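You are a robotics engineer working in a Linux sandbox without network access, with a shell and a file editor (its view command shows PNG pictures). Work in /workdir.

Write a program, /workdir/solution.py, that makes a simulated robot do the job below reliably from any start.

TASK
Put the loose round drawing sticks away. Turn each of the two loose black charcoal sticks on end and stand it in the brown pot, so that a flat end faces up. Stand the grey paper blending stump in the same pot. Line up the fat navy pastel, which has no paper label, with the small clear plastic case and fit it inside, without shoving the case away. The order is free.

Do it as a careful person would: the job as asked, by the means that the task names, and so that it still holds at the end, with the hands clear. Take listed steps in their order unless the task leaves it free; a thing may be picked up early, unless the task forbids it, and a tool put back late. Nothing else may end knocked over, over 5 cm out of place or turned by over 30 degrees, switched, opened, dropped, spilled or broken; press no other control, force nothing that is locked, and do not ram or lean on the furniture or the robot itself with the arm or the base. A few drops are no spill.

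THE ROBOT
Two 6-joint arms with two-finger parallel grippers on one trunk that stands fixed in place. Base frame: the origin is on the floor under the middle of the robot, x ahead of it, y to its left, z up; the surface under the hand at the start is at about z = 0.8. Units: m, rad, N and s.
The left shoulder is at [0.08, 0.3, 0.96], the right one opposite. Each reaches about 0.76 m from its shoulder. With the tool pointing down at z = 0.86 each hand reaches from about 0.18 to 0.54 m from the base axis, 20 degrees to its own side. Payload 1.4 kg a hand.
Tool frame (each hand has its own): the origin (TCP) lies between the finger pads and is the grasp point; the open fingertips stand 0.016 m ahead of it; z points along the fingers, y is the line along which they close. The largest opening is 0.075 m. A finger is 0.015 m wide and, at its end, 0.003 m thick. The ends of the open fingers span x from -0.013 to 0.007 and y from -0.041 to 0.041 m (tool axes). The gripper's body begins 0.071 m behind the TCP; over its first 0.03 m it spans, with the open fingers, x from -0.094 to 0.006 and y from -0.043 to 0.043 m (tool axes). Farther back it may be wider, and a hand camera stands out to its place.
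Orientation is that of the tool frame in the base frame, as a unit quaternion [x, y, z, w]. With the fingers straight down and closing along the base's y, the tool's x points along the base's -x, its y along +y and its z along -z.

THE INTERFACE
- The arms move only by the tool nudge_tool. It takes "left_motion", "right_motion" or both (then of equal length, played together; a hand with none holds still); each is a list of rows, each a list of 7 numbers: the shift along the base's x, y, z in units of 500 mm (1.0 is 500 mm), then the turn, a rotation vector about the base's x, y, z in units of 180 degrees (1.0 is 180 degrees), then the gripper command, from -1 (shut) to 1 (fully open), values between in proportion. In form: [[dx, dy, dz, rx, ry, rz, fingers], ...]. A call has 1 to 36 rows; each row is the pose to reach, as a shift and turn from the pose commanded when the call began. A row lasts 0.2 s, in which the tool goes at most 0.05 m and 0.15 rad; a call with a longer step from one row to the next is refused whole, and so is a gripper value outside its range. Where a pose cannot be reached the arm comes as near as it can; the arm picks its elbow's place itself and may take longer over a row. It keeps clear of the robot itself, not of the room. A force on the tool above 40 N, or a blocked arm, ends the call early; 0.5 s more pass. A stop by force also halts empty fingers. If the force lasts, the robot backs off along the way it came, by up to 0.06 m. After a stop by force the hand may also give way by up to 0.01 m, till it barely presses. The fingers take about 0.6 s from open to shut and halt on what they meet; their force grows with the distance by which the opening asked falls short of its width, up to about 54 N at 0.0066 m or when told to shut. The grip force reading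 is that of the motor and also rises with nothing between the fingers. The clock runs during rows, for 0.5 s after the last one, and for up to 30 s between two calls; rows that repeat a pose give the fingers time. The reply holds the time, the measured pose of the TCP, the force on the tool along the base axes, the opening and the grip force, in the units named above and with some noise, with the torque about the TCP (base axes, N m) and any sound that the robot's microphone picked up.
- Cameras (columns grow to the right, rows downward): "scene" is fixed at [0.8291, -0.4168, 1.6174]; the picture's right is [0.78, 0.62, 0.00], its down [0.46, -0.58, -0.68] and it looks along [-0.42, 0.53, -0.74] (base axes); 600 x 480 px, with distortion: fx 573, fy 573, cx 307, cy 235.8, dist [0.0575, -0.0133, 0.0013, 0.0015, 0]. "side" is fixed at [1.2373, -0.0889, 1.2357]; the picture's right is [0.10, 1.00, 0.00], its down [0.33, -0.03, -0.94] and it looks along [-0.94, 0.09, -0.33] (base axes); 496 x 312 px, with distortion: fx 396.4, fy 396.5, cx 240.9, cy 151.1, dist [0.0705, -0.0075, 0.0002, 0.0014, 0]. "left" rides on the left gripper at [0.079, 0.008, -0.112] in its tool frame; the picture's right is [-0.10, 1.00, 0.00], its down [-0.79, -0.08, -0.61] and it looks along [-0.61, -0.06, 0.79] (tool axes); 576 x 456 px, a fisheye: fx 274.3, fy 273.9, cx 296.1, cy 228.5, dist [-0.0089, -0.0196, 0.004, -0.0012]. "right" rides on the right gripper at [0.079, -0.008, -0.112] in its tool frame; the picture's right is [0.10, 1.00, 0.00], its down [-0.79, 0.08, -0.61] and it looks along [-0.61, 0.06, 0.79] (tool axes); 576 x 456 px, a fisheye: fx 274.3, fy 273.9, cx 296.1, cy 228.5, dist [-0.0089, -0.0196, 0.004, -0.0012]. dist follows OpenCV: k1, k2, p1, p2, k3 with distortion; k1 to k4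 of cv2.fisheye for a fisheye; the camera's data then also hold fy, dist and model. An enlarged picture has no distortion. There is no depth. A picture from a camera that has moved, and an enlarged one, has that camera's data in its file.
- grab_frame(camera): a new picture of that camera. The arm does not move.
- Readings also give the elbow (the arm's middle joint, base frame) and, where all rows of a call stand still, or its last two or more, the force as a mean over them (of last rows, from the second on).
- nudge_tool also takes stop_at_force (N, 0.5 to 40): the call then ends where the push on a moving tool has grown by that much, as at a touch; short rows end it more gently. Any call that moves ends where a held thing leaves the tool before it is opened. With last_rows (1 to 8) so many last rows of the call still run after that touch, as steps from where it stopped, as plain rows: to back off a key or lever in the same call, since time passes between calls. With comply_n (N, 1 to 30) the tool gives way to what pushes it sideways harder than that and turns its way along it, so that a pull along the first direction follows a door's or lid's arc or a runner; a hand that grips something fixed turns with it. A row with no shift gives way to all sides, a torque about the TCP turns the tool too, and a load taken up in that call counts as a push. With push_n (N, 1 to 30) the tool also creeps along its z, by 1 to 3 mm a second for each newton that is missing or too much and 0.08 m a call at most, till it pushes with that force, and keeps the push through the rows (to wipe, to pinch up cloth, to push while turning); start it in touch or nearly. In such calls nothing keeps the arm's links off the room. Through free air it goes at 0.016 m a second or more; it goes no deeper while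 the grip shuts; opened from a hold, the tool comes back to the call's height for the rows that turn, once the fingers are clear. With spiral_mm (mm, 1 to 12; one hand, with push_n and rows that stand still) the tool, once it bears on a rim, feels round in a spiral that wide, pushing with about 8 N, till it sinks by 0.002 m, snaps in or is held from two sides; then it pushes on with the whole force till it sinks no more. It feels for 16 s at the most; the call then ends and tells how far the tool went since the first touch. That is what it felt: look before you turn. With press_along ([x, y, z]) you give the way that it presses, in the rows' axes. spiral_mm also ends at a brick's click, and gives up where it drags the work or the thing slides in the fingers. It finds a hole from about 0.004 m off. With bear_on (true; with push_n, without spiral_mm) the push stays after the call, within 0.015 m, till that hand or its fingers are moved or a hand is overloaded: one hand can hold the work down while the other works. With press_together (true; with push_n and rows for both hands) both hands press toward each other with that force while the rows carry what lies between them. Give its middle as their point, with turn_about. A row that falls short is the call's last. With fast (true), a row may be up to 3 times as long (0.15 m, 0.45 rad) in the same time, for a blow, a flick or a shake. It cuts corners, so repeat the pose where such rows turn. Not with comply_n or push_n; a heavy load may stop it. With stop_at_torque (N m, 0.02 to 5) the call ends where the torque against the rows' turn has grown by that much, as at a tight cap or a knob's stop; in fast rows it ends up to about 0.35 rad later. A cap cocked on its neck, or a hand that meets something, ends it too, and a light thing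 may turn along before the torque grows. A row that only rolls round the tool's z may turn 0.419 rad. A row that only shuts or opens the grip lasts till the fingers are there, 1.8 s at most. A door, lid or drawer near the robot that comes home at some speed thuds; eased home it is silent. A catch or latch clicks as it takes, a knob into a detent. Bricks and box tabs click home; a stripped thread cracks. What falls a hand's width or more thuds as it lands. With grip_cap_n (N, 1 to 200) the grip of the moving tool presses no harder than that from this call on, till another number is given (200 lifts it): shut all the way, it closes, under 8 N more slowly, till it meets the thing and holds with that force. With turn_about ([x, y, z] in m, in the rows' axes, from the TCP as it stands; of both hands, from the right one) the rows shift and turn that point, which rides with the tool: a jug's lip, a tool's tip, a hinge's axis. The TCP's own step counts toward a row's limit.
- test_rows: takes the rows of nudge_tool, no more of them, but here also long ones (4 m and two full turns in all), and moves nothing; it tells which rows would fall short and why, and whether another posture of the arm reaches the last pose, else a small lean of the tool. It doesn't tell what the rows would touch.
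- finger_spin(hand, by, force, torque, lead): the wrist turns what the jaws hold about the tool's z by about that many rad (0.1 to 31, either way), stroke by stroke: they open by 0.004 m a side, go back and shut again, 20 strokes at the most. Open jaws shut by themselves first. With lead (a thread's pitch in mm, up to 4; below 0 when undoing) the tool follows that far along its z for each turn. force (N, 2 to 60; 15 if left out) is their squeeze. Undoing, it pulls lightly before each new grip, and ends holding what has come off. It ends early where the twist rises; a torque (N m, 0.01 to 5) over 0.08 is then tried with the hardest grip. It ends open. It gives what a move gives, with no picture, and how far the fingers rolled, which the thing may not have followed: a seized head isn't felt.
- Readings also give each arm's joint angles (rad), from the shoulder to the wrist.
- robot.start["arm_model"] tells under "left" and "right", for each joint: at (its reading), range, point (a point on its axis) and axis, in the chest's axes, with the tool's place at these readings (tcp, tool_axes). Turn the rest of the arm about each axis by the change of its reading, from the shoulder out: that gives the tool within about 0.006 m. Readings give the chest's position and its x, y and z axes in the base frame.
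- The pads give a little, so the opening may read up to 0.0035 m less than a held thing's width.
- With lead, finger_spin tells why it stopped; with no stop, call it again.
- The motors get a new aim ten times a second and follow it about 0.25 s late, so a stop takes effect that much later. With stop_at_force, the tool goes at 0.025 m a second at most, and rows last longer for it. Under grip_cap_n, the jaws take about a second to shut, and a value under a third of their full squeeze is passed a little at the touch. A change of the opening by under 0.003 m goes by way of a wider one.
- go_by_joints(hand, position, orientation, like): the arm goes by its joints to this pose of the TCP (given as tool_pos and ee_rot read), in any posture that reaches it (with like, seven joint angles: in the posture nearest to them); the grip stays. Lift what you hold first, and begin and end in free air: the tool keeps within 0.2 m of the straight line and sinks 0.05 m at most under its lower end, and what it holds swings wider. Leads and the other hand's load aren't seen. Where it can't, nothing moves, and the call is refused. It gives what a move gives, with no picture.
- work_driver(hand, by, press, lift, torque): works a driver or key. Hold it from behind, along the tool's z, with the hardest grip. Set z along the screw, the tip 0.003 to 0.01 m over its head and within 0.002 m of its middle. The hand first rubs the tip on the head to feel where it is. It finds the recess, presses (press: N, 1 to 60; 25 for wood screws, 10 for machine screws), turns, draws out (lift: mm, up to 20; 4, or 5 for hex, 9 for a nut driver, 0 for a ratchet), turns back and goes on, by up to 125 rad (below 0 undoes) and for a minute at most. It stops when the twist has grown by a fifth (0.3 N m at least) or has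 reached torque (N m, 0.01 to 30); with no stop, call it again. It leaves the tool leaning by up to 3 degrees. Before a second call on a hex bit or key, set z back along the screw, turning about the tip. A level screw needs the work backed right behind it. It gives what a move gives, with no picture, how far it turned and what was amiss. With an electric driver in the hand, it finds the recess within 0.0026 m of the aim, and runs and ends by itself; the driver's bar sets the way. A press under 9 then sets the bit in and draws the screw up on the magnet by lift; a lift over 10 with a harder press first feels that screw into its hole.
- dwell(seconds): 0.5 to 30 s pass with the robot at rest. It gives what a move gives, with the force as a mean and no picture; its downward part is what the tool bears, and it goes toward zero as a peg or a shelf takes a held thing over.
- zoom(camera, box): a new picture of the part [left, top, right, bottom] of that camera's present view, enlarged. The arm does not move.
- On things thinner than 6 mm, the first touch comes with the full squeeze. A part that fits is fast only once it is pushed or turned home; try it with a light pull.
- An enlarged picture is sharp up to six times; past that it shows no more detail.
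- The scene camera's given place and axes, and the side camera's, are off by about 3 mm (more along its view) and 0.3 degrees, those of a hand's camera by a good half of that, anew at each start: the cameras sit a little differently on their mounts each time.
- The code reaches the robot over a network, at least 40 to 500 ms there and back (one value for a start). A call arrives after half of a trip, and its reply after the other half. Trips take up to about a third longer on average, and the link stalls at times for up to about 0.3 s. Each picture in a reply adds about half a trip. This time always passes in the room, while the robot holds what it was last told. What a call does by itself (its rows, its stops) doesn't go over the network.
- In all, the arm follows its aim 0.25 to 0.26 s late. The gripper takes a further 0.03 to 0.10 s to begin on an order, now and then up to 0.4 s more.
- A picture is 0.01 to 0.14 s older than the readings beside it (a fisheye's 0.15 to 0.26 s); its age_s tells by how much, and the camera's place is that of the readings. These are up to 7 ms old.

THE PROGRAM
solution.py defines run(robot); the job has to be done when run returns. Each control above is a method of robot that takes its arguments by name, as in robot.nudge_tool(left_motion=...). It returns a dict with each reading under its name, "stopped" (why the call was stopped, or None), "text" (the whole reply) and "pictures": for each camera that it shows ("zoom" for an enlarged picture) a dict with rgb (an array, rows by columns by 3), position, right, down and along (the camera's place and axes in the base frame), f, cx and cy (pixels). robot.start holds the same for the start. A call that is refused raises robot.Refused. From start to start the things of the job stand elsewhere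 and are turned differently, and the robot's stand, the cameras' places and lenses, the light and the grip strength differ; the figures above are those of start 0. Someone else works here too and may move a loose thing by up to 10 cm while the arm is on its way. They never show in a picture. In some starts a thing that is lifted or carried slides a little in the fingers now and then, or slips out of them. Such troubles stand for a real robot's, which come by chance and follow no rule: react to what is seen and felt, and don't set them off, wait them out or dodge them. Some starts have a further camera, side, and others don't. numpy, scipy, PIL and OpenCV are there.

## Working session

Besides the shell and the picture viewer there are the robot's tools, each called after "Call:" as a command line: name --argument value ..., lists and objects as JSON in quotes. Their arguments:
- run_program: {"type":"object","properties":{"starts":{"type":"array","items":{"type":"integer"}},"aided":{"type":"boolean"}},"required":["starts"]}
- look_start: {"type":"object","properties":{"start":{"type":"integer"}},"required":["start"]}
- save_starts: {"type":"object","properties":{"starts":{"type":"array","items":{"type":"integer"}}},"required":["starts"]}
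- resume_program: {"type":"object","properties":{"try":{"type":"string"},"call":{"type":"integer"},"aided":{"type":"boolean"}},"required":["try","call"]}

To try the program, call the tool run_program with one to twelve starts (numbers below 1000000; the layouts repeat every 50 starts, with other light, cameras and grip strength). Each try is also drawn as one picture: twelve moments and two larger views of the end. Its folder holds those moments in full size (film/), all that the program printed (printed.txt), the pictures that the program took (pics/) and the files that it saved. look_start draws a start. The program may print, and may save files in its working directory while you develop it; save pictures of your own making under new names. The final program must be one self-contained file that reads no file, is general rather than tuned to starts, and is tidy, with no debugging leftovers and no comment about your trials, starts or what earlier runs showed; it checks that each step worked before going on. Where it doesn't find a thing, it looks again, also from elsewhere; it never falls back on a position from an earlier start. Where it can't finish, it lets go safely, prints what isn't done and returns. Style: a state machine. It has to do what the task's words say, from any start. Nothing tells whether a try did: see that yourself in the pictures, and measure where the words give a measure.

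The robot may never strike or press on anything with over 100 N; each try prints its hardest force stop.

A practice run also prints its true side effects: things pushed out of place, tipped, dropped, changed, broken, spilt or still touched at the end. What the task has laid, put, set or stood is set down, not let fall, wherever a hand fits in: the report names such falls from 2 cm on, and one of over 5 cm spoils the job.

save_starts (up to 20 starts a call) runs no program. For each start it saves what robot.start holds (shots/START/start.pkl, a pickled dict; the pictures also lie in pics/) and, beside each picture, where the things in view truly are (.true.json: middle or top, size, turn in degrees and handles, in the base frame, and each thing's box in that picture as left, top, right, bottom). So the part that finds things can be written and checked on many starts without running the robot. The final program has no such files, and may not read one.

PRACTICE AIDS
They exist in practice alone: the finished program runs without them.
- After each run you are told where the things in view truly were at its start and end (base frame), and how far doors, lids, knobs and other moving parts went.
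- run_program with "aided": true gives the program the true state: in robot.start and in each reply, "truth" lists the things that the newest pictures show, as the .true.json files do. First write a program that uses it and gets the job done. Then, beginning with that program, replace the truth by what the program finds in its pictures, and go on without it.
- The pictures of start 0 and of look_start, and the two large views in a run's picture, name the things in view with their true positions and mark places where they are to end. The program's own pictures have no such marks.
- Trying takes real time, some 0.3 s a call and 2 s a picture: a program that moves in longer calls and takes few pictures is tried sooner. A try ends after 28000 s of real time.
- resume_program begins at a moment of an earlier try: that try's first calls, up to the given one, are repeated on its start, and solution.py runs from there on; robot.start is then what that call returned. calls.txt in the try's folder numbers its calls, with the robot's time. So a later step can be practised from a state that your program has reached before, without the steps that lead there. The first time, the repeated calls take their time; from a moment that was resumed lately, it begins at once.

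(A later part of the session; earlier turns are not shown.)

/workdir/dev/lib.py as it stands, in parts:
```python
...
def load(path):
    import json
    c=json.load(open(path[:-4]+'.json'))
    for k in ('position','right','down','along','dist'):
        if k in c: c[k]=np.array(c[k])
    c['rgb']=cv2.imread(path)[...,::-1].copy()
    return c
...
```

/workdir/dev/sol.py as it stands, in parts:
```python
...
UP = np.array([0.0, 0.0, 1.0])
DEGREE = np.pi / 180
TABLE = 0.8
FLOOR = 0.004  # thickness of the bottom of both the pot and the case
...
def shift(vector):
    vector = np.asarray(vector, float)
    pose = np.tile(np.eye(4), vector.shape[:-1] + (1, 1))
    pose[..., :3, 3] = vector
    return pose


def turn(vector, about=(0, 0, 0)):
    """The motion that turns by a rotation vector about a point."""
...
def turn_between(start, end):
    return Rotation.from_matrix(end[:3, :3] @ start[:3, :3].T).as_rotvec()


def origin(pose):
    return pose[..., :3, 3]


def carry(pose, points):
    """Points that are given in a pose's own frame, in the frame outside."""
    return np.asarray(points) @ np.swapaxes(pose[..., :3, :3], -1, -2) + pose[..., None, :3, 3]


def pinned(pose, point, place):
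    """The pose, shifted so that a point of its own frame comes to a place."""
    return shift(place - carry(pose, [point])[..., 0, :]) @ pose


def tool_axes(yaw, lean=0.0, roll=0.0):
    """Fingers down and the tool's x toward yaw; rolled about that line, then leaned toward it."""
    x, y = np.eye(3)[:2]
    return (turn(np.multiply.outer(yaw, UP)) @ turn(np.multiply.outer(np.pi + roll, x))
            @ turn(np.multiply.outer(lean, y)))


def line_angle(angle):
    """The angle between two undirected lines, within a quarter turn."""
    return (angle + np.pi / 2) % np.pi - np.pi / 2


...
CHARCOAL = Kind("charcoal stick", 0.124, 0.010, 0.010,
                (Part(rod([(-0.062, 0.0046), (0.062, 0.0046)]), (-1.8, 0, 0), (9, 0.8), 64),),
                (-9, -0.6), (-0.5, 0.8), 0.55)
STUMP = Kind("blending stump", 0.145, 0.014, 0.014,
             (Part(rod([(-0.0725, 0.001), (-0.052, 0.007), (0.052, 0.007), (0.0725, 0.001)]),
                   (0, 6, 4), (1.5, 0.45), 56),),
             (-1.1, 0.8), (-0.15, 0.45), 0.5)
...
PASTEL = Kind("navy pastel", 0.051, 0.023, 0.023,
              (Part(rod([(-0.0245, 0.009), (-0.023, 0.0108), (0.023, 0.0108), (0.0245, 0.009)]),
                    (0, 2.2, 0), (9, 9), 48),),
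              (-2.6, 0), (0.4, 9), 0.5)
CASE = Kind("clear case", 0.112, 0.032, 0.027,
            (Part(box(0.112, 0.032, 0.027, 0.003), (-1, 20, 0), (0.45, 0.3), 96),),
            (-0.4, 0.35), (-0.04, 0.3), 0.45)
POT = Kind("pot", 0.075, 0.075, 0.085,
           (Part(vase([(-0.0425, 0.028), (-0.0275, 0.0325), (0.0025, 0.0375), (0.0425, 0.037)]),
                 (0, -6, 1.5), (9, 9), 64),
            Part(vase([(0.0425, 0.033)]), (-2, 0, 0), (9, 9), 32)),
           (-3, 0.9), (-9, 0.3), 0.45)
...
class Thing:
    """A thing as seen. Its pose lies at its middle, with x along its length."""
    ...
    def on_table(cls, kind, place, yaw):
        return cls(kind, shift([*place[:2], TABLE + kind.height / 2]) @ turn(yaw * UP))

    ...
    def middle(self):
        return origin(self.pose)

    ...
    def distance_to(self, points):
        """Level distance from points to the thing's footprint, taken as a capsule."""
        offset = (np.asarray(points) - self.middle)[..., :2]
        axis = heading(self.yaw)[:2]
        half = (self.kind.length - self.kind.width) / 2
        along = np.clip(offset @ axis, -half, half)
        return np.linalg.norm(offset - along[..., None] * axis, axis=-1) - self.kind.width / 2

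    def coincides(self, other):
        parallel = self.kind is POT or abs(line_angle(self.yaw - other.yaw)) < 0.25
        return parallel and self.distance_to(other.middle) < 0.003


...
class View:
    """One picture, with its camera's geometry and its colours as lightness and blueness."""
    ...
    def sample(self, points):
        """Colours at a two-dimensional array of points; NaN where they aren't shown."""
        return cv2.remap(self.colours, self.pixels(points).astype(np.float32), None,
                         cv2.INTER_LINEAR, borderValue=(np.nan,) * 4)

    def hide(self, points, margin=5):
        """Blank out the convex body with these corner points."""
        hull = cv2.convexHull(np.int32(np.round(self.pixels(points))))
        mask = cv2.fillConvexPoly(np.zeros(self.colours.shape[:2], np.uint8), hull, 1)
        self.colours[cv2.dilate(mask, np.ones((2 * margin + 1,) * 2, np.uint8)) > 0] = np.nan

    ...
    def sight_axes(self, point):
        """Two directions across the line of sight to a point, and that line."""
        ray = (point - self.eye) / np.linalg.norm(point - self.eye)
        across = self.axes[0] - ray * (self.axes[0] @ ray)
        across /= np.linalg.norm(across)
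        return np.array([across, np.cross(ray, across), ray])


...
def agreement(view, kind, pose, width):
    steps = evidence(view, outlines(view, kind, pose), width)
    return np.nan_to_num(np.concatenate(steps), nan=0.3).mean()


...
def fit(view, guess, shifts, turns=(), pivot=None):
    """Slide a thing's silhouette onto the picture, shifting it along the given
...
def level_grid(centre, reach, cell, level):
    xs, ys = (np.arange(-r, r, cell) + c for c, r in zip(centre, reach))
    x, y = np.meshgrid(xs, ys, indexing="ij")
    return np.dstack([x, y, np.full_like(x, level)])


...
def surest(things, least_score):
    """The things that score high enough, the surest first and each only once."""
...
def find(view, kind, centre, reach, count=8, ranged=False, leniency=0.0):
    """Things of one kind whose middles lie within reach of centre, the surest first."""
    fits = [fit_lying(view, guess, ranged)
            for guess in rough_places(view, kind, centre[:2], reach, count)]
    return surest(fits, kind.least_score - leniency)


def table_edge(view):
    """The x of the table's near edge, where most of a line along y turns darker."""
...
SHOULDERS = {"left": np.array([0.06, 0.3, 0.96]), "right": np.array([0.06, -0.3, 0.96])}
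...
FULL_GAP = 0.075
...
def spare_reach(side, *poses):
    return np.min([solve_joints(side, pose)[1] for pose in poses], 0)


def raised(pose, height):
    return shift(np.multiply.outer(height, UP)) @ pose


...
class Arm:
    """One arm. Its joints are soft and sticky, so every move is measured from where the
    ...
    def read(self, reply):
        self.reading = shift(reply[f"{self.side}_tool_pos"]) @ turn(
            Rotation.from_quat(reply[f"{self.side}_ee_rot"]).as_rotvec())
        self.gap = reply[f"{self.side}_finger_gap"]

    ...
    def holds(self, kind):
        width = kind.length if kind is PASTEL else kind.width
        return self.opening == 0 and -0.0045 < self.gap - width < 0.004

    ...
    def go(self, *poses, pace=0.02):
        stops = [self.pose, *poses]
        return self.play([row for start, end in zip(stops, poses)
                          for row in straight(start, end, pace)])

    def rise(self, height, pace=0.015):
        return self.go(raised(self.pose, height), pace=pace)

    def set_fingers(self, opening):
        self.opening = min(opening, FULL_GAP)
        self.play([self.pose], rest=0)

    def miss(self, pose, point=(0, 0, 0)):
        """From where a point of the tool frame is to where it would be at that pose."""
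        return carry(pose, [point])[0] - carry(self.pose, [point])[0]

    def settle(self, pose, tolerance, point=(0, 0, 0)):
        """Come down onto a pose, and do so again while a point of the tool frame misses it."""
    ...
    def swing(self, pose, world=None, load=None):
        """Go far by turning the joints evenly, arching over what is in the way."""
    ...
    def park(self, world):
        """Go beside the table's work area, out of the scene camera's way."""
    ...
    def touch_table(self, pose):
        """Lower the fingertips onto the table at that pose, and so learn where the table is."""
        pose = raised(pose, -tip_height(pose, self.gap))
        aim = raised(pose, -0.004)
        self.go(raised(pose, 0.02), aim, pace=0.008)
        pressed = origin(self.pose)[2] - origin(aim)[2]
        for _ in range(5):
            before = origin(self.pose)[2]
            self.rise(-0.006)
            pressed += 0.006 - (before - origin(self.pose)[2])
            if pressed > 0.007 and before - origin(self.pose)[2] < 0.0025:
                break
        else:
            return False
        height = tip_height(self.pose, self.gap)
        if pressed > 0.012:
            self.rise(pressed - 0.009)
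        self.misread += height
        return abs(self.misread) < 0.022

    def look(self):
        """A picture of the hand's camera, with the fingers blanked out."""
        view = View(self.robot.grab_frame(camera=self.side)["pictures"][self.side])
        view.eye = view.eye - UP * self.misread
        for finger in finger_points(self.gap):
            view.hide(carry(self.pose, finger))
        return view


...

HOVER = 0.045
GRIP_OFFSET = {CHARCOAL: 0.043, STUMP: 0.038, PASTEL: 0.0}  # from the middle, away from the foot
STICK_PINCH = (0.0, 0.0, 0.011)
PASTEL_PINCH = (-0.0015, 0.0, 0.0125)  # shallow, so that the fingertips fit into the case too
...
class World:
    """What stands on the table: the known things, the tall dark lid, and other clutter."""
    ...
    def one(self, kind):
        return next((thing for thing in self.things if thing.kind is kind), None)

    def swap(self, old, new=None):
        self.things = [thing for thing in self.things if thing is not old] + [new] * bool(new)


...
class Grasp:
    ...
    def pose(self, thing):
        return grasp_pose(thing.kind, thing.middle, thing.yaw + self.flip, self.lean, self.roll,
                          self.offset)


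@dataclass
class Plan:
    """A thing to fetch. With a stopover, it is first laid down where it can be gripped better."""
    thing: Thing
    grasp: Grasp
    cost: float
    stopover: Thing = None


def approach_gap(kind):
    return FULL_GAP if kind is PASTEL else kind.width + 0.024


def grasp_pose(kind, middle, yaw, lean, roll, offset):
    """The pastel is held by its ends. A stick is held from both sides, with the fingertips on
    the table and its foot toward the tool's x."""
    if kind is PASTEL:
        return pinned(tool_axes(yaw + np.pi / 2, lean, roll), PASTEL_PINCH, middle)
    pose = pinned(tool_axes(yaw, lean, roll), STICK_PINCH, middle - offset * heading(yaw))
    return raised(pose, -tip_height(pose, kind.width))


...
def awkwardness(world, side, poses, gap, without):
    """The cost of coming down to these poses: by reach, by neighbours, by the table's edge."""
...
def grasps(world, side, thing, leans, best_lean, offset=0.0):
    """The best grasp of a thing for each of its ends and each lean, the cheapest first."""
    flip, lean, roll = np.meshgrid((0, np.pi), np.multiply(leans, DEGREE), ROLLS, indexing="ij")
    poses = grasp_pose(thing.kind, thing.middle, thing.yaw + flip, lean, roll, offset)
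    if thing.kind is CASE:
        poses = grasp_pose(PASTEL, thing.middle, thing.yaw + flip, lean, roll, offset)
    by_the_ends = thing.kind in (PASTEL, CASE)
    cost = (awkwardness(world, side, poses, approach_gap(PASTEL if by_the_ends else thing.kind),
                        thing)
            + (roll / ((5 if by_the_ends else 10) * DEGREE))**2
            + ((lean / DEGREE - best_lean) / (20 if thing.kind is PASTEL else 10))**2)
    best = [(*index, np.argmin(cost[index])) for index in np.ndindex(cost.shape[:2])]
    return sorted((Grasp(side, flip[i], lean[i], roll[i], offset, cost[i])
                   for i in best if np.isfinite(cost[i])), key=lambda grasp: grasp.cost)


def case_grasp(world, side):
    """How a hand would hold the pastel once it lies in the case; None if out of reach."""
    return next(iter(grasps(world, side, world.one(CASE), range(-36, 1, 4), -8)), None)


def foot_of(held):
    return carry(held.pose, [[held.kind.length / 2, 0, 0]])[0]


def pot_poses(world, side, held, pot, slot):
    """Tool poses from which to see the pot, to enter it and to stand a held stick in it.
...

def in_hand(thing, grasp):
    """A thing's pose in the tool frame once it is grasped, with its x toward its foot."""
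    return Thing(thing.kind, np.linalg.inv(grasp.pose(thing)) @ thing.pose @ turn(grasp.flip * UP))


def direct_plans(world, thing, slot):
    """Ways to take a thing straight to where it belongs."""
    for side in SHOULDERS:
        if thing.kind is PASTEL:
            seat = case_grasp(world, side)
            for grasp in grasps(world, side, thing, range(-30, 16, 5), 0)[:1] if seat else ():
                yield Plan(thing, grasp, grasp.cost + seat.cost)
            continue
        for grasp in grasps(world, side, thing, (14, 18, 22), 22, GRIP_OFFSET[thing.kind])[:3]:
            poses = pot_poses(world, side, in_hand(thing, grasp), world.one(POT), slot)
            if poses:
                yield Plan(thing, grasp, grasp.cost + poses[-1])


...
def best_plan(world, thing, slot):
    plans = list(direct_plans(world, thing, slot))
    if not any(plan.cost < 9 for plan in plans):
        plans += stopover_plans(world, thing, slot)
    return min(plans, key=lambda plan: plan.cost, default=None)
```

```bash
cd /workdir && python3 - <<'E'
s=open('src/d_plan.py').read()
s=s.replace('''    return FULL_GAP if kind is PASTEL else kind.width + 0.024
''','''    return {PASTEL: FULL_GAP, CASE: PASTEL.length + 0.012}.get(kind, kind.width + 0.024)
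''')
s=s.replace('''    """The pastel is held by its ends. A stick is held from both sides, with the fingertips on
    the table and its foot toward the tool's x."""
    if kind is PASTEL:''','''    """The pastel is held by its ends, on the table as in the case. A stick is held from both
    sides, with the fingertips on the table and its foot toward the tool's x."""
    if kind not in STICKS:''')
s=s.replace('''    if thing.kind is CASE:
        poses = grasp_pose(PASTEL, thing.middle, thing.yaw + flip, lean, roll, offset)
    by_the_ends = thing.kind in (PASTEL, CASE)
    cost = (awkwardness(world, side, poses, approach_gap(PASTEL if by_the_ends else thing.kind),
                        thing)
            + (roll / ((5 if by_the_ends else 10) * DEGREE))**2
''','''    cost = (awkwardness(world, side, poses, approach_gap(thing.kind), thing)
            + (roll / DEGREE / (10 if thing.kind in STICKS else 5))**2
''')
s=s.replace('''                          self.offset)

''','''                          self.offset)

    def reachable_pose(self, thing):
        """The planned pose, leaned a little if the thing lies farther off than was thought."""
        less, aside = np.meshgrid(np.arange(0, 13, 1.5), np.arange(-9, 10, 1.5))
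        poses = grasp_pose(thing.kind, thing.middle, np.full_like(less, thing.yaw + self.flip),
                           self.lean - less * DEGREE, self.roll + aside * DEGREE, self.offset)
        lack = np.maximum(0, 0.004 - spare_reach(self.side, poses, raised(poses, 0.03)))
        return poses.reshape(-1, 4, 4)[np.argmin(np.hypot(less, 1.5 * aside) + 3000 * lack)]

''')
s=s.replace("HOVER = 0.045\n","HOVER = 0.045\nSTICKS = (CHARCOAL, STUMP)\n")
open('src/d_plan.py','w').write(s)
s=open('src/c_arm.py').read()
s=s.replace("self.go(raised(pose, 0.02), aim, pace=0.008)","self.go(raised(pose, 0.032), aim, pace=0.008)")
open('src/c_arm.py','w').write(s)
E
cat > src/e_job.py <<'E'
# ------------------------------------------------------------------ measuring

def search_window(kind, edge):
    """Centre and reach of the part of the table where such a thing can be."""
    if kind is POT:
        return np.array([0.68, 0.03]), (0.24, 0.32)
    return np.array([(edge + 0.78) / 2, 0.0]), ((0.78 - edge) / 2, 0.44)


def near(view, expected, reach, ranged=False):
    """The thing that best matches an expected one, with its ends in the same order."""
    def unlikeness(thing):
        return (np.linalg.norm((thing.middle - expected.middle)[:2]) / 0.1
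                + abs(line_angle(thing.yaw - expected.yaw)) - 2 * thing.score)

    found = find(view, expected.kind, expected.middle, (reach, reach), 5, ranged)
    seen = min(found, key=unlikeness, default=None)
    if seen and np.cos(seen.yaw - expected.yaw) < 0:
        seen.pose = seen.pose @ turn(np.pi * UP)
    return seen


def follow_held(view, pose, held):
    """A held thing's pose in the tool frame, after whatever it has slid."""
    x, y, z = pose[:3, :3].T
    guess = Thing(held.kind, pose @ held.pose)
    if held.kind is PASTEL:
        seen = fit(view, guess, [z, 0.3 * y], [view.sight_axes(guess.middle)[2]])
    else:
        axis = guess.pose[:3, 0]
        seen = fit(view, guess, [axis, y], [y, np.cross(axis, y)], origin(pose))
    if seen.score < held.kind.least_score:
        seen = guess
    view.hide(seen.surface, margin=3)
    return Thing(held.kind, np.linalg.inv(pose) @ seen.pose, seen.score)


def sight_pot(view, expected):
    """The pot from close by: where it is, and how it seems to lean; None if it isn't there."""
    across, down, ray = view.sight_axes(expected.middle)
    steps = np.arange(-0.036, 0.037, 0.006)
    guesses = [shift(a * across + b * down + c * ray) @ expected.pose
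               for a, b, c in product(steps, steps, (-0.015, 0.015))]
    guesses.sort(key=lambda pose: -agreement(view, POT, pose, 0.003))
    fits = [fit(view, Thing(POT, pose), [across, down, 2 * ray], 0.7 * np.eye(3)[:2],
                origin(pose) + UP * POT.height / 2) for pose in guesses[:3]]
    return next(iter(surest(fits, POT.least_score)), None)


def pot_mouth(view, pot):
    """Colours on a patch that covers the pot's mouth and what stands out of it."""
    return view.sample(level_grid(pot.middle[:2], (0.06, 0.06), 0.001, TABLE + POT.height + 0.01))


def has_gained(before, after):
    """Does one patch show something as wide as a stick that the other lacks?"""
    change = np.nan_to_num(after - before)
    changed = (np.abs(change - np.median(change, (0, 1))) > (0.3, 0.2)).any(-1)
    return cv2.morphologyEx(np.uint8(changed), cv2.MORPH_OPEN, np.ones((4, 4))).sum() > 60


def lies_in(pastel, case):
    along, across, _ = (pastel.middle - case.middle) @ case.pose[:3, :3]
    return (abs(along) < 0.036 and abs(across) < 0.008
            and abs(line_angle(pastel.yaw - case.yaw)) < 12 * DEGREE)


# ----------------------------------------------------------- the state machine

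class State(Enum):
    SURVEY = auto()
    CHOOSE = auto()
    FETCH = auto()
    STAND = auto()
    FIT = auto()
    RELOCATE = auto()
    LAY = auto()
    FINISH = auto()
    END = auto()


class Job:
    """Each state is a method that does one step, checks it and returns the next state."""
    MOST_FETCHES = 20
    ORDER = {CHARCOAL: 0, STUMP: 4, PASTEL: 6}

    def __init__(self, robot):
        self.robot = robot
        self.arms = {side: Arm(robot, side) for side in SHOULDERS}
        self.world = self.plan = self.held = None
        self.stood = []  # kinds of the sticks seen to stand in the pot
        self.released = None  # kind of a stick let go in the pot and not yet seen there
        self.mouth = None  # the pot's mouth at the last survey
        self.boxed = False
        self.mirages = []  # things that the hand's camera did not bear out
        self.fetches = self.relocations = 0

    @property
    def arm(self):
        return self.arms[self.plan.grasp.side]

    def wanted(self):
        """How many things of each kind should be in sight on the table."""
        return {POT: 1, PASTEL: int(not self.boxed), CASE: int(not self.boxed),
                CHARCOAL: 2 - self.stood.count(CHARCOAL), STUMP: 1 - self.stood.count(STUMP)}

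    def grab(self, camera):
        return View(self.robot.grab_frame(camera=camera)["pictures"][camera])

    def enlarge(self, scene, points):
        """An enlarged scene picture round some points."""
        pixels = scene.pixels(points)
        size = np.array(scene.colours.shape[1::-1])
        half = size / 2 * np.clip(1.3 * (np.ptp(pixels, axis=0) / size).max(), 0.25, 1)
        centre = np.clip((pixels.min(0) + pixels.max(0)) / 2, half, size - half)
        frame = [int(edge) for edge in (*(centre - half), *(centre + half))]
        return View(self.robot.zoom(camera="scene", box=frame)["pictures"]["zoom"])

    def spot(self, scene, kind, edge, count, hidden=()):
        """Things of one kind in the scene picture; doubtful ones are checked in an enlargement."""
        things = []
        for guess in find(scene, kind, *search_window(kind, edge), leniency=0.15)[:count + 3]:
            surplus = len(things) >= count
            if surplus and guess.score < kind.least_score + 0.2:
                break
            if guess.score < 0.8 or surplus:
                close = self.enlarge(scene, guess.surface)
                for thing in hidden:
                    close.hide(thing.surface)
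                guess = max(find(close, kind, guess.middle, (0.012, 0.012), 2, leniency=1),
                            key=lambda thing: thing.score)
            if self.is_credible(guess, things, 0.2 * surplus):
                things.append(guess)
        return things

    def is_credible(self, thing, known, margin=0.0):
        doubted = any(other.kind is thing.kind and other.coincides(thing) for other in self.mirages)
        return (thing.score >= thing.kind.least_score + max(margin, 0.25 * doubted)
                and not any(other.kind is thing.kind and other.distance_to(thing.middle) < 0.003
                            for other in known))

    def other_views(self, scene):
        """Further pictures of the table, from ever farther afield."""
        for x, y in product((0.38, 0.62), (-0.25, 0.0, 0.25)):
            yield self.enlarge(scene, level_grid((x, y), (0.14, 0.14), 0.0699, TABLE).reshape(-1, 3))
        if "side" in self.robot.start["pictures"]:
            yield self.grab("side")
        for arm in self.arms.values():
            sign = np.sign(SHOULDERS[arm.side][1])
            for x, y in ((0.33, 0.25), (0.33, 0.08), (0.46, 0.12)):
                arm.swing(shift([x, sign * y, 0.97]) @ tool_axes(np.pi - sign * 0.5, -0.35),
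                          self.world)
                yield arm.look()
            arm.park(self.world)

    def survey(self):
        """Clear the view, see what the last step did, and find what is left."""
        for arm in self.arms.values():
            arm.park(self.world)
        scene = self.grab("scene")
        edge = table_edge(scene)
        things = self.spot(scene, POT, edge, 1)[:1]
        if things:
            mouth = pot_mouth(self.enlarge(scene, things[0].surface), things[0])
            if self.released and (self.mouth is None or has_gained(self.mouth, mouth)):
                self.stood.append(self.released)
            self.mouth = mouth
        elif self.released:
            self.stood.append(self.released)
        self.released = None
        for kind in STICKS:
            things += self.spot(scene, kind, edge, self.wanted()[kind])
        pastels = self.spot(scene, PASTEL, edge, 1)[:1]
        for pastel in pastels:
            scene.hide(pastel.surface, margin=1)
        things += pastels + self.spot(scene, CASE, edge, 1, pastels)[:1]
        self.world = World(scene, edge, things)
        self.search(scene)
        pastel, case = self.world.one(PASTEL), self.world.one(CASE)
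        if pastel and case:
            self.boxed = lies_in(pastel, case)
        return State.CHOOSE

    def search(self, scene):
        """Look again, also from elsewhere, for things that the scene picture didn't show."""
        def missing():
            return [kind for kind, count in self.wanted().items()
                    if sum(thing.kind is kind for thing in self.world.things) < count]

        for view in self.other_views(scene) if missing() else ():
            for kind in missing():
                for thing in find(view, kind, *search_window(kind, self.world.edge)):
                    if kind in missing() and self.is_credible(thing, self.world.things, 0.12):
                        self.world.swap(None, thing)
            if not missing():
                break

    def loose(self):
        return [thing for thing in self.world.things
                if thing.kind in STICKS or thing.kind is PASTEL and not self.boxed]

    def choose(self):
        """Take up the thing that is easiest to stow next."""
        world = self.world
        plans = [best_plan(world, thing, len(self.stood)) for thing in self.loose()
                 if world.one(POT if thing.kind in STICKS else CASE)]
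        plans = [plan for plan in plans if plan]
        if not plans or self.fetches >= self.MOST_FETCHES:
            return State.FINISH
        self.plan = min(plans, key=lambda plan: plan.cost + self.ORDER[plan.thing.kind])
        self.fetches += 1
        self.relocations = 0
        return State.FETCH

    def fetch(self):
        """Look at the thing from above, feel for the table beside it, grip it and lift it."""
        arm, world, thing, grasp = self.arm, self.world, self.plan.thing, self.plan.grasp
        for other in self.arms.values():
            if other is not arm:
                other.park(world)
        arm.opening = approach_gap(thing.kind)
        if not arm.swing(raised(grasp.pose(thing), HOVER), world):
            return State.SURVEY
        seen = near(arm.look(), thing, 0.06)
        if seen is None:
            self.mirages.append(thing)
            return State.SURVEY
        if (np.linalg.norm(seen.middle - thing.middle) > 0.035
                or abs(line_angle(seen.yaw - thing.yaw)) > 15 * DEGREE):
            world.swap(thing, seen)
            return State.CHOOSE
        for _ in range(3):
            if not arm.touch_table(grasp.reachable_pose(seen)):
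                return State.SURVEY
            seen = near(arm.look(), seen, 0.025)
            if seen is None:
                return State.SURVEY
            pose = grasp.reachable_pose(seen)
            if thing.kind is PASTEL:
                arm.settle(pose, 0.002, PASTEL_PINCH)
                break
            if (np.linalg.norm(arm.miss(pose, STICK_PINCH)[:2]) < 0.005
                    and abs(turn_between(arm.pose, pose)[2]) < 6 * DEGREE):
                break
        self.held = as_gripped(arm.pose, seen, grasp)
        arm.set_fingers(0)
        if not arm.holds(thing.kind):
            arm.set_fingers(approach_gap(thing.kind))
            return State.SURVEY
        world.swap(thing)
        arm.rise(HOVER + 0.02)
        if not arm.holds(thing.kind):
            return State.SURVEY
        if self.plan.stopover:
            return State.LAY
        return State.STAND if thing.kind in STICKS else State.FIT

    def stand(self):
        """Turn the held stick on end, lower it into the pot and let go of it there."""
        arm, world, kind, slot = self.arm, self.world, self.held.kind, len(self.stood)
        self.held = follow_held(arm.look(), arm.pose, self.held)
        poses = pot_poses(world, arm.side, self.held, world.one(POT), slot)
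        if poses is None:
            return State.LAY
        arm.misread = 0.0
        arm.swing(poses[0], world, self.held)
        if not arm.holds(kind):
            return State.SURVEY
        view = arm.look()
        self.held = follow_held(view, arm.pose, self.held)
        pot = sight_pot(view, world.one(POT))
        if pot is None:
            return State.RELOCATE
        levelling = turn(np.cross(pot.pose[:3, 2], UP), origin(arm.pose))
        askew = np.linalg.inv(arm.pose) @ levelling @ arm.pose
        pot = Thing(POT, levelling @ pot.pose)
        stick = Thing(kind, askew @ self.held.pose)
        poses = pot_poses(world, arm.side, stick, pot, slot)
        if poses is None:
            return State.LAY
        _, entry, seated, _ = poses
        arm.settle(entry, 0.004, foot_of(stick))
        if not arm.holds(kind):
            return State.SURVEY
        arm.look()
        arm.go(seated, pace=0.01)
        for _ in range(2):
            left = -arm.miss(seated, foot_of(stick))[2]
            if left > 0.001:
                arm.rise(-min(left + 0.002, 0.006))
        if not arm.holds(kind):
            self.released = kind
        elif -arm.miss(seated, foot_of(stick))[2] > 0.02:
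            arm.go(raised(entry, 0.02), raised(poses[0], 0.02))
            return State.RELOCATE
        arm.set_fingers(approach_gap(kind))
        self.released = kind
        back = arm.pose @ shift([0, 0, -0.05])
        arm.go(raised(back, 0.01), raised(back @ shift([0, 0, -0.03]), 0.05), pace=0.012)
        return State.SURVEY

    def fit_in(self):
        """Line the held pastel up with the case by eye, lower it in and let go of it there."""
        arm, world, case = self.arm, self.world, self.world.one(CASE)
        grasp = case_grasp(world, arm.side)
        if grasp is None:
            return State.LAY
        depth = CASE.height - FLOOR

        def seat():
            rest = case.middle + UP * (FLOOR + (PASTEL.height - CASE.height) / 2)
            pose = grasp.reachable_pose(case)
            skew = line_angle(case.yaw - Thing(PASTEL, pose @ self.held.pose).yaw)
            return pinned(turn(skew * UP) @ pose, self.held.middle, rest)

        arm.swing(raised(seat(), depth + 0.02), world, self.held)
        for look in range(5):
            if not arm.holds(PASTEL):
                return State.SURVEY
            view = arm.look()
            self.held = follow_held(view, arm.pose, self.held)
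            case = near(view, case, 0.035, ranged=True)
            if case is None:
                return State.RELOCATE
            along, across, _ = arm.miss(seat(), self.held.middle) @ case.pose[:3, :3]
            if (look and abs(across) < 0.0012 and abs(along) < 0.008
                    and abs(turn_between(arm.pose, seat())[2]) < 1.5 * DEGREE):
                break
            arm.settle(raised(seat(), depth + 0.005), 0.001, self.held.middle)
        arm.go(seat(), pace=0.004)
        if arm.holds(PASTEL) and -arm.miss(seat(), self.held.middle)[2] > 0.012:
            arm.rise(0.06)
            return State.RELOCATE
        arm.set_fingers(approach_gap(CASE))
        arm.rise(0.06, pace=0.008)
        view = arm.look()
        pastel = near(view, Thing.on_table(PASTEL, case.middle, case.yaw), 0.03, ranged=True)
        if pastel:
            view.hide(pastel.surface, margin=3)
            self.boxed = lies_in(pastel, near(view, case, 0.02, ranged=True) or case)
        return State.SURVEY

    def relocate(self):
        """The pot or the case wasn't where it should be: find it anew, with the thing in hand."""
        arm, world = self.arm, self.world
        target, state = (POT, State.STAND) if self.held.kind in STICKS else (CASE, State.FIT)
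        self.relocations += 1
        if self.relocations > 2:
            return State.LAY
        arm.swing(raised(self.plan.grasp.pose(self.plan.thing), HOVER + 0.01), world, self.held)
        if not arm.holds(self.held.kind):
            return State.SURVEY
        found = self.spot(self.grab("scene"), target, world.edge, 1)
        if not found:
            return State.LAY
        world.swap(world.one(target), found[0])
        return state

    def lay(self):
        """Set the held thing down: at its stopover, or else where it came from."""
        arm, world, grasp = self.arm, self.world, self.plan.grasp
        kind, pose = self.held.kind, grasp.pose(self.plan.thing)
        if self.plan.stopover:
            options = grasps(world, arm.side, self.plan.stopover, [grasp.lean / DEGREE], 0)
            pose = next(option for option in options if not option.flip).pose(self.plan.stopover)
        arm.swing(raised(pose, HOVER), world, self.held)
        if arm.holds(kind):
            arm.touch_table(pose)
            arm.set_fingers(approach_gap(kind))
            arm.rise(HOVER + 0.02, pace=0.01)
        return State.SURVEY

    def finish(self):
        for arm in self.arms.values():
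            arm.park(self.world)
        undone = [f"a {kind.name} is not seen to stand in the pot" for kind in STICKS
                  for _ in range(max(self.wanted()[kind],
                                     sum(thing.kind is kind for thing in self.loose())))]
        undone += ["the navy pastel is not seen to lie in its case"] * (not self.boxed)
        print("Not done: " + "; ".join(undone) if undone else "Everything is put away.")
        return State.END


def run(robot):
    job = Job(robot)
    steps = {State.SURVEY: job.survey, State.CHOOSE: job.choose, State.FETCH: job.fetch,
             State.STAND: job.stand, State.FIT: job.fit_in, State.RELOCATE: job.relocate,
             State.LAY: job.lay, State.FINISH: job.finish}
    state = State.SURVEY
    while state is not State.END:
        state = steps[state]()
E
python3 - <<'E'
s=open('/workdir/src/d_plan.py').read()
a=s.index('def in_hand'); b=s.index('def direct_plans')
s=s[:a]+'''def as_gripped(pose, thing, grasp):
    """A thing in the tool frame, with its x toward its foot, once the fingers have centred it."""
    local = np.linalg.inv(pose) @ thing.pose @ turn(grasp.flip * UP)
    if thing.kind is PASTEL:
        return Thing(PASTEL, shift(origin(local) * [1, 0, 1]) @ turn(np.pi / 2 * UP))
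    pitch = np.arctan2(local[2, 0], local[0, 0])
    return Thing(thing.kind, shift(origin(local) * [1, 0, 1]) @ turn([0, -pitch, 0]))


'''+s[b:]
s=s.replace("            poses = pot_poses(world, side, in_hand(thing, grasp), world.one(POT), slot)","            held = as_gripped(grasp.pose(thing), thing, grasp)\n            poses = pot_poses(world, side, held, world.one(POT), slot)")
open('/workdir/src/d_plan.py','w').write(s)
E
cat > dev/hook.py <<'E'


# ======================= development hook (not part of the final program)
import pickle as _pk, time as _time, traceback as _tb, sys as _sys
_LOG=open('log.txt','w'); _EV=[]; _S={'truth':[], 't':0,'n':0,'job':None,'npic':0}
_N={CHARCOAL:'charcoal stick',STUMP:'paper blending stump',PASTEL:'fat pastel',CASE:'clear pastel case',POT:'brush water pot'}
def L(*a): print(*a,file=_LOG,flush=True)
def mm(v): return ','.join('%.0f'%(1000*x) for x in v)
def mm1(v): return ','.join('%.1f'%(1000*x) for x in v)
def _true(kind,at):
    c=[t for t in _S['truth'] if t['name']==_N[kind] and 'centre' in t]
    return min(c,key=lambda t:np.linalg.norm(np.array(t['centre'])-at),default=None)
def _ts(kind,at):
    t=_true(kind,at)
    return '' if t is None else ' T[%s %s y%.0f t%s]'%(kind.name[:2],mm(t['centre']),t.get('yaw',0),t.get('tilt',t.get('tilt_deg','')))
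def TH(t): return 'None' if t is None else '%s %s y%.0f s%.2f'%(t.kind.name[:2],mm(t.middle),t.yaw/DEGREE,t.score)
class _R:
    def __init__(s,r): s._r=r; s.start=r.start; s.Refused=r.Refused; _S['truth']=r.start.get('truth',[])
    def __getattr__(s,n):
        f=getattr(s._r,n)
        def g(**k):
            r=f(**k); _S['n']+=1
            if r.get('truth'): _S['truth']=r['truth']
            _S['t']=r.get('time',_S['t'])
            for p in r.get('pictures',{}).values(): p['n']=_S['n']
            if r.get('stopped'): L('   STOPPED',r['stopped']); print('STOP',_S['n'],r['stopped'][:80])
            if 'sound' in r or 'heard' in r.get('text',''): L('   SOUND',r.get('sound'),r['text'][-120:])
            return r
        return g
def _wrap(owner,name,after):
    f=getattr(owner,name)
    def g(*a,**k):
        r=f(*a,**k)
        try: after(r,*a,**k)
        except Exception: L('hook error',_tb.format_exc()[-300:])
        return r
    setattr(owner,name,g)
def _ev(tag,view,things,**k):
    _EV.append(dict(tag=tag,pic=view.picture,eye=view.eye,nan=np.packbits(np.isnan(view.colours[...,0])),things=[(t.kind.name,t.pose,t.score) for t in things if t],truth=_S['truth'],**k))
class _G:
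    def __getattr__(s,n): return globals()[n]
    def __setattr__(s,n,v): globals()[n]=v
_M=_G()
def _a(r,view,exp,*a,**k):
    L('  near #%d'%view.picture['n'],TH(r),'d',mm1(r.middle-exp.middle) if r else '',_ts(exp.kind,exp.middle)); _ev('near',view,[r],exp=(exp.kind.name,exp.pose))
_wrap(_M,'near',_a)
_fh=follow_held
def follow_held(view,pose,held):
    v0=View(view.picture); v0.eye=view.eye; v0.colours=view.colours.copy()
    r=_fh(view,pose,held); w=Thing(r.kind,pose@r.pose,r.score); t=_true(r.kind,w.middle); o=''
    if t: o=' true-in-tool '+mm((np.array(t['centre'])-origin(pose))@pose[:3,:3])+' wt%.0f'%(np.arcsin(abs(w.pose[2,0]))/DEGREE)
    L('  held #%d'%view.picture['n'],mm1(held.middle),'->',mm1(r.middle),'b%.0f->%.0f'%tuple(np.arctan2(h.pose[2,0],np.hypot(h.pose[0,0],h.pose[1,0]))/DEGREE for h in (held,r)),'s%.2f'%r.score,o,_ts(r.kind,w.middle))
    _ev('held',v0,[w],tool=pose,exp=(held.kind.name,held.pose)); return r
def _a(r,view,exp,*a,**k):
    L('  pot #%d'%view.picture['n'],TH(r),'d',mm(r.middle-exp.middle) if r else '','tilt',np.round(r.pose[:2,2]/DEGREE,1) if r else '',_ts(POT,exp.middle)); _ev('pot',view,[r],exp=(exp.kind.name,exp.pose))
_wrap(_M,'sight_pot',_a)
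_wrap(_M,'has_gained',lambda r,a,b:(L('  gained',r),_EV.append(dict(tag='gain',a=np.float16(a),b=np.float16(b),r=r))))
def _held():
    j=_S['job']; o=''
    if j.held is not None and j.plan:
        at=carry(j.arm.pose,[j.held.middle])[0]; o=_ts(j.held.kind,at)+_ts(POT if j.held.kind in STICKS else CASE,at)
    return o
def _a(r,arm,pose,*a,**k): L('  swing' if not a or not isinstance(a[0],float) else '  settle','#%d'%_S['n'],arm.side[0],r,'to',mm(origin(pose)),'miss',mm1(arm.miss(pose)),'gap%.1f'%(1000*arm.gap))
_wrap(Arm,'swing',_a); _wrap(Arm,'settle',_a)
_wrap(Arm,'touch_table',lambda r,arm,pose:L('  touch #%d'%_S['n'],r,'misread %.1f'%(1000*arm.misread),'miss',mm1(arm.miss(pose))))
_sf=Arm.set_fingers
def _set(arm,o):
    b=_held() if o else ''; _sf(arm,o); L('  fingers #%d'%_S['n'],'%.0f gap %.1f'%(1000*o,1000*arm.gap),'at',mm(origin(arm.pose)),b,'=>',_held())
Arm.set_fingers=_set
_go=Arm.go
def _g(arm,*p,**k):
    r=_go(arm,*p,**k)
    if _sys._getframe(1).f_code.co_name not in ('settle','touch_table','rise') or _sys._getframe(2).f_code.co_name in('stand','fit_in') and _sys._getframe(1).f_code.co_name=='rise': L('  go #%d'%_S['n'],'miss',mm1(arm.miss(p[-1])),_held())
    return r
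Arm.go=_g
_wrap(Job,'spot',lambda r,j,scene,kind,*a:L('  spot',kind.name[:2],' | '.join(TH(t) for t in r)))
_wrap(Job,'enlarge',lambda r,j,scene,p:_ev('zoom',r,[],at=p.mean(0)))
_wrap(Job,'grab',lambda r,j,c:_ev(c,r,[]))
def _st(name):
    f=getattr(Job,name)
    def g(j):
        _S['job']=j; L('%s #%d t=%.0f'%(name.upper(),_S['n'],_S['t'])); _S.setdefault('seq',[]).append(name[:2]); r=f(j)
        if name=='choose' and r is State.FETCH:
            p=j.plan; g=p.grasp; L('  plan',TH(p.thing),g.side,'b%.0f r%.0f cost %.1f'%(g.lean/DEGREE,g.roll/DEGREE,p.cost),'via '+TH(p.stopover) if p.stopover else '')
        if name=='survey': L('  edge %.3f'%j.world.edge,'stood',len(j.stood),'boxed',j.boxed,'things',len(j.world.things))
        return r
    setattr(Job,name,g)
for _n in ('survey','choose','fetch','stand','fit_in','relocate','lay','finish'): _st(_n)
_run=run
def run(robot):
    try: _run(_R(robot))
    except Exception: L(_tb.format_exc()); print(_tb.format_exc()[-600:])
    finally:
        print(' '.join(s for s in _S.get('seq',[]) if s not in('su','ch')),'t=%.0f'%_S['t']); _pk.dump(_EV,open('ev.pkl','wb'))
E
cat > dev/build.sh <<'E'
cd /workdir; cat src/[a-z]_*.py > dev/sol.py
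if [ "$1" = final ]; then cp dev/sol.py solution.py; else cat dev/sol.py dev/hook.py > solution.py; fi
E
sh dev/build.sh; python3 -c "
import json,glob; print(json.load(open(glob.glob('shots/0/pics/*scene*.true.json')[0]))['things'][:3])"; cd /tmp && python3 -c "import sys; sys.path.insert(0,'/workdir'); import solution"
```

```text
[{'name': 'charcoal stick', 'centre': [0.475, 0.176, 0.805], 'size': [0.124, 0.01, 0.01], 'yaw': 107.0, 'tilt': 0, 'foot_top_z': [0.8, 0.81], 'box': [345, 237, 370, 288]}, {'name': 'brush water pot', 'centre': [0.737, 0.094, 0.842], 'size': [0.076, 0.074, 0.085], 'yaw': -79.0, 'tilt': 0, 'foot_top_z': [0.8, 0.885], 'box': [443, 324, 502, 393]}, {'name': 'charcoal stick', 'centre': [0.398, 0.104, 0.805], 'size': [0.124, 0.01, 0.01], 'yaw': 85.0, 'tilt': 0, 'foot_top_z': [0.8, 0.81], 'box': [276, 245, 325, 287]}]
```

Call:
run_program --starts '[0]' --aided true

```text
start 0: the program ran to its end; ended at 815 s after 313 calls; force stops 0; side effects: none; picture: runs/009_start0/film.png
truly, at the start (base frame, m): charcoal stick middle [0.475, 0.176, 0.805], turned 107.0 degrees; brush water pot middle [0.737, 0.094, 0.842], turned -79.0 degrees; charcoal stick middle [0.398, 0.104, 0.805], turned 85.0 degrees; paper blending stump middle [0.345, 0.214, 0.807], turned 91.0 degrees; fat pastel middle [0.473, 0.034, 0.811], turned 58.0 degrees; clear case top [0.469, -0.121, 0.804], turned -170.0 degrees; square pastel middle [0.56, -0.404, 0.815], turned -90.0 degrees; clear pastel case middle [0.469, -0.121, 0.813], turned -170.0 degrees; green working pastel middle [0.594, 0.277, 0.812], turned -7.0 degrees; blue working pastel middle [0.594, 0.349, 0.812], turned -7.0 degrees; square pastel middle [0.58, -0.404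, 0.815], turned -89.0 degrees; yellow working pastel middle [0.606, 0.313, 0.812], turned -1.0 degrees; pastel dish middle [0.6, 0.33, 0.807], turned -94.0 degrees; square pastel middle [0.56, -0.451, 0.815], turned -90.0 degrees; square pastel middle [0.6, -0.403, 0.815], turned -90.0 degrees; red working pastel middle [0.606, 0.385, 0.812], turned -1.0 degrees
truly, at the end (base frame, m): charcoal stick middle [0.72, 0.088, 0.862], turned -146.0 degrees; brush water pot middle [0.737, 0.094, 0.842], turned -79.0 degrees; charcoal stick middle [0.726, 0.076, 0.864], turned -157.0 degrees; paper blending stump middle [0.345, 0.214, 0.807], turned 91.0 degrees; fat pastel middle [0.464, -0.12, 0.815], turned -172.0 degrees; clear case top [0.469, -0.118, 0.804], turned -172.0 degrees; square pastel middle [0.56, -0.451, 0.815], turned -90.0 degrees; square pastel middle [0.56, -0.498, 0.815], turned -89.0 degrees; square pastel middle [0.56, -0.404, 0.815], turned -90.0 degrees; square pastel middle [0.56, -0.544, 0.815], turned -90.0 degrees; square pastel middle [0.58, -0.45, 0.815], turned -90.0 degrees; square pastel middle [0.58, -0.498, 0.814], turned -90.0 degrees; square pastel middle [0.56, -0.592, 0.815], turned -90.0 degrees; square pastel middle [0.58, -0.404, 0.815], turned -89.0 degrees; square pastel middle [0.58, -0.545, 0.814], turned -90.0 degrees; square pastel middle [0.6, -0.45, 0.815], turned -90.0 degrees
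Not done: a blending stump is not seen to stand in the pot
fe st fe st fe fe fe fi re fi re fi re la fe fe fe fe fe fi re fi fe fe fe fe fe fe fe fe fe fe fi t=803
```

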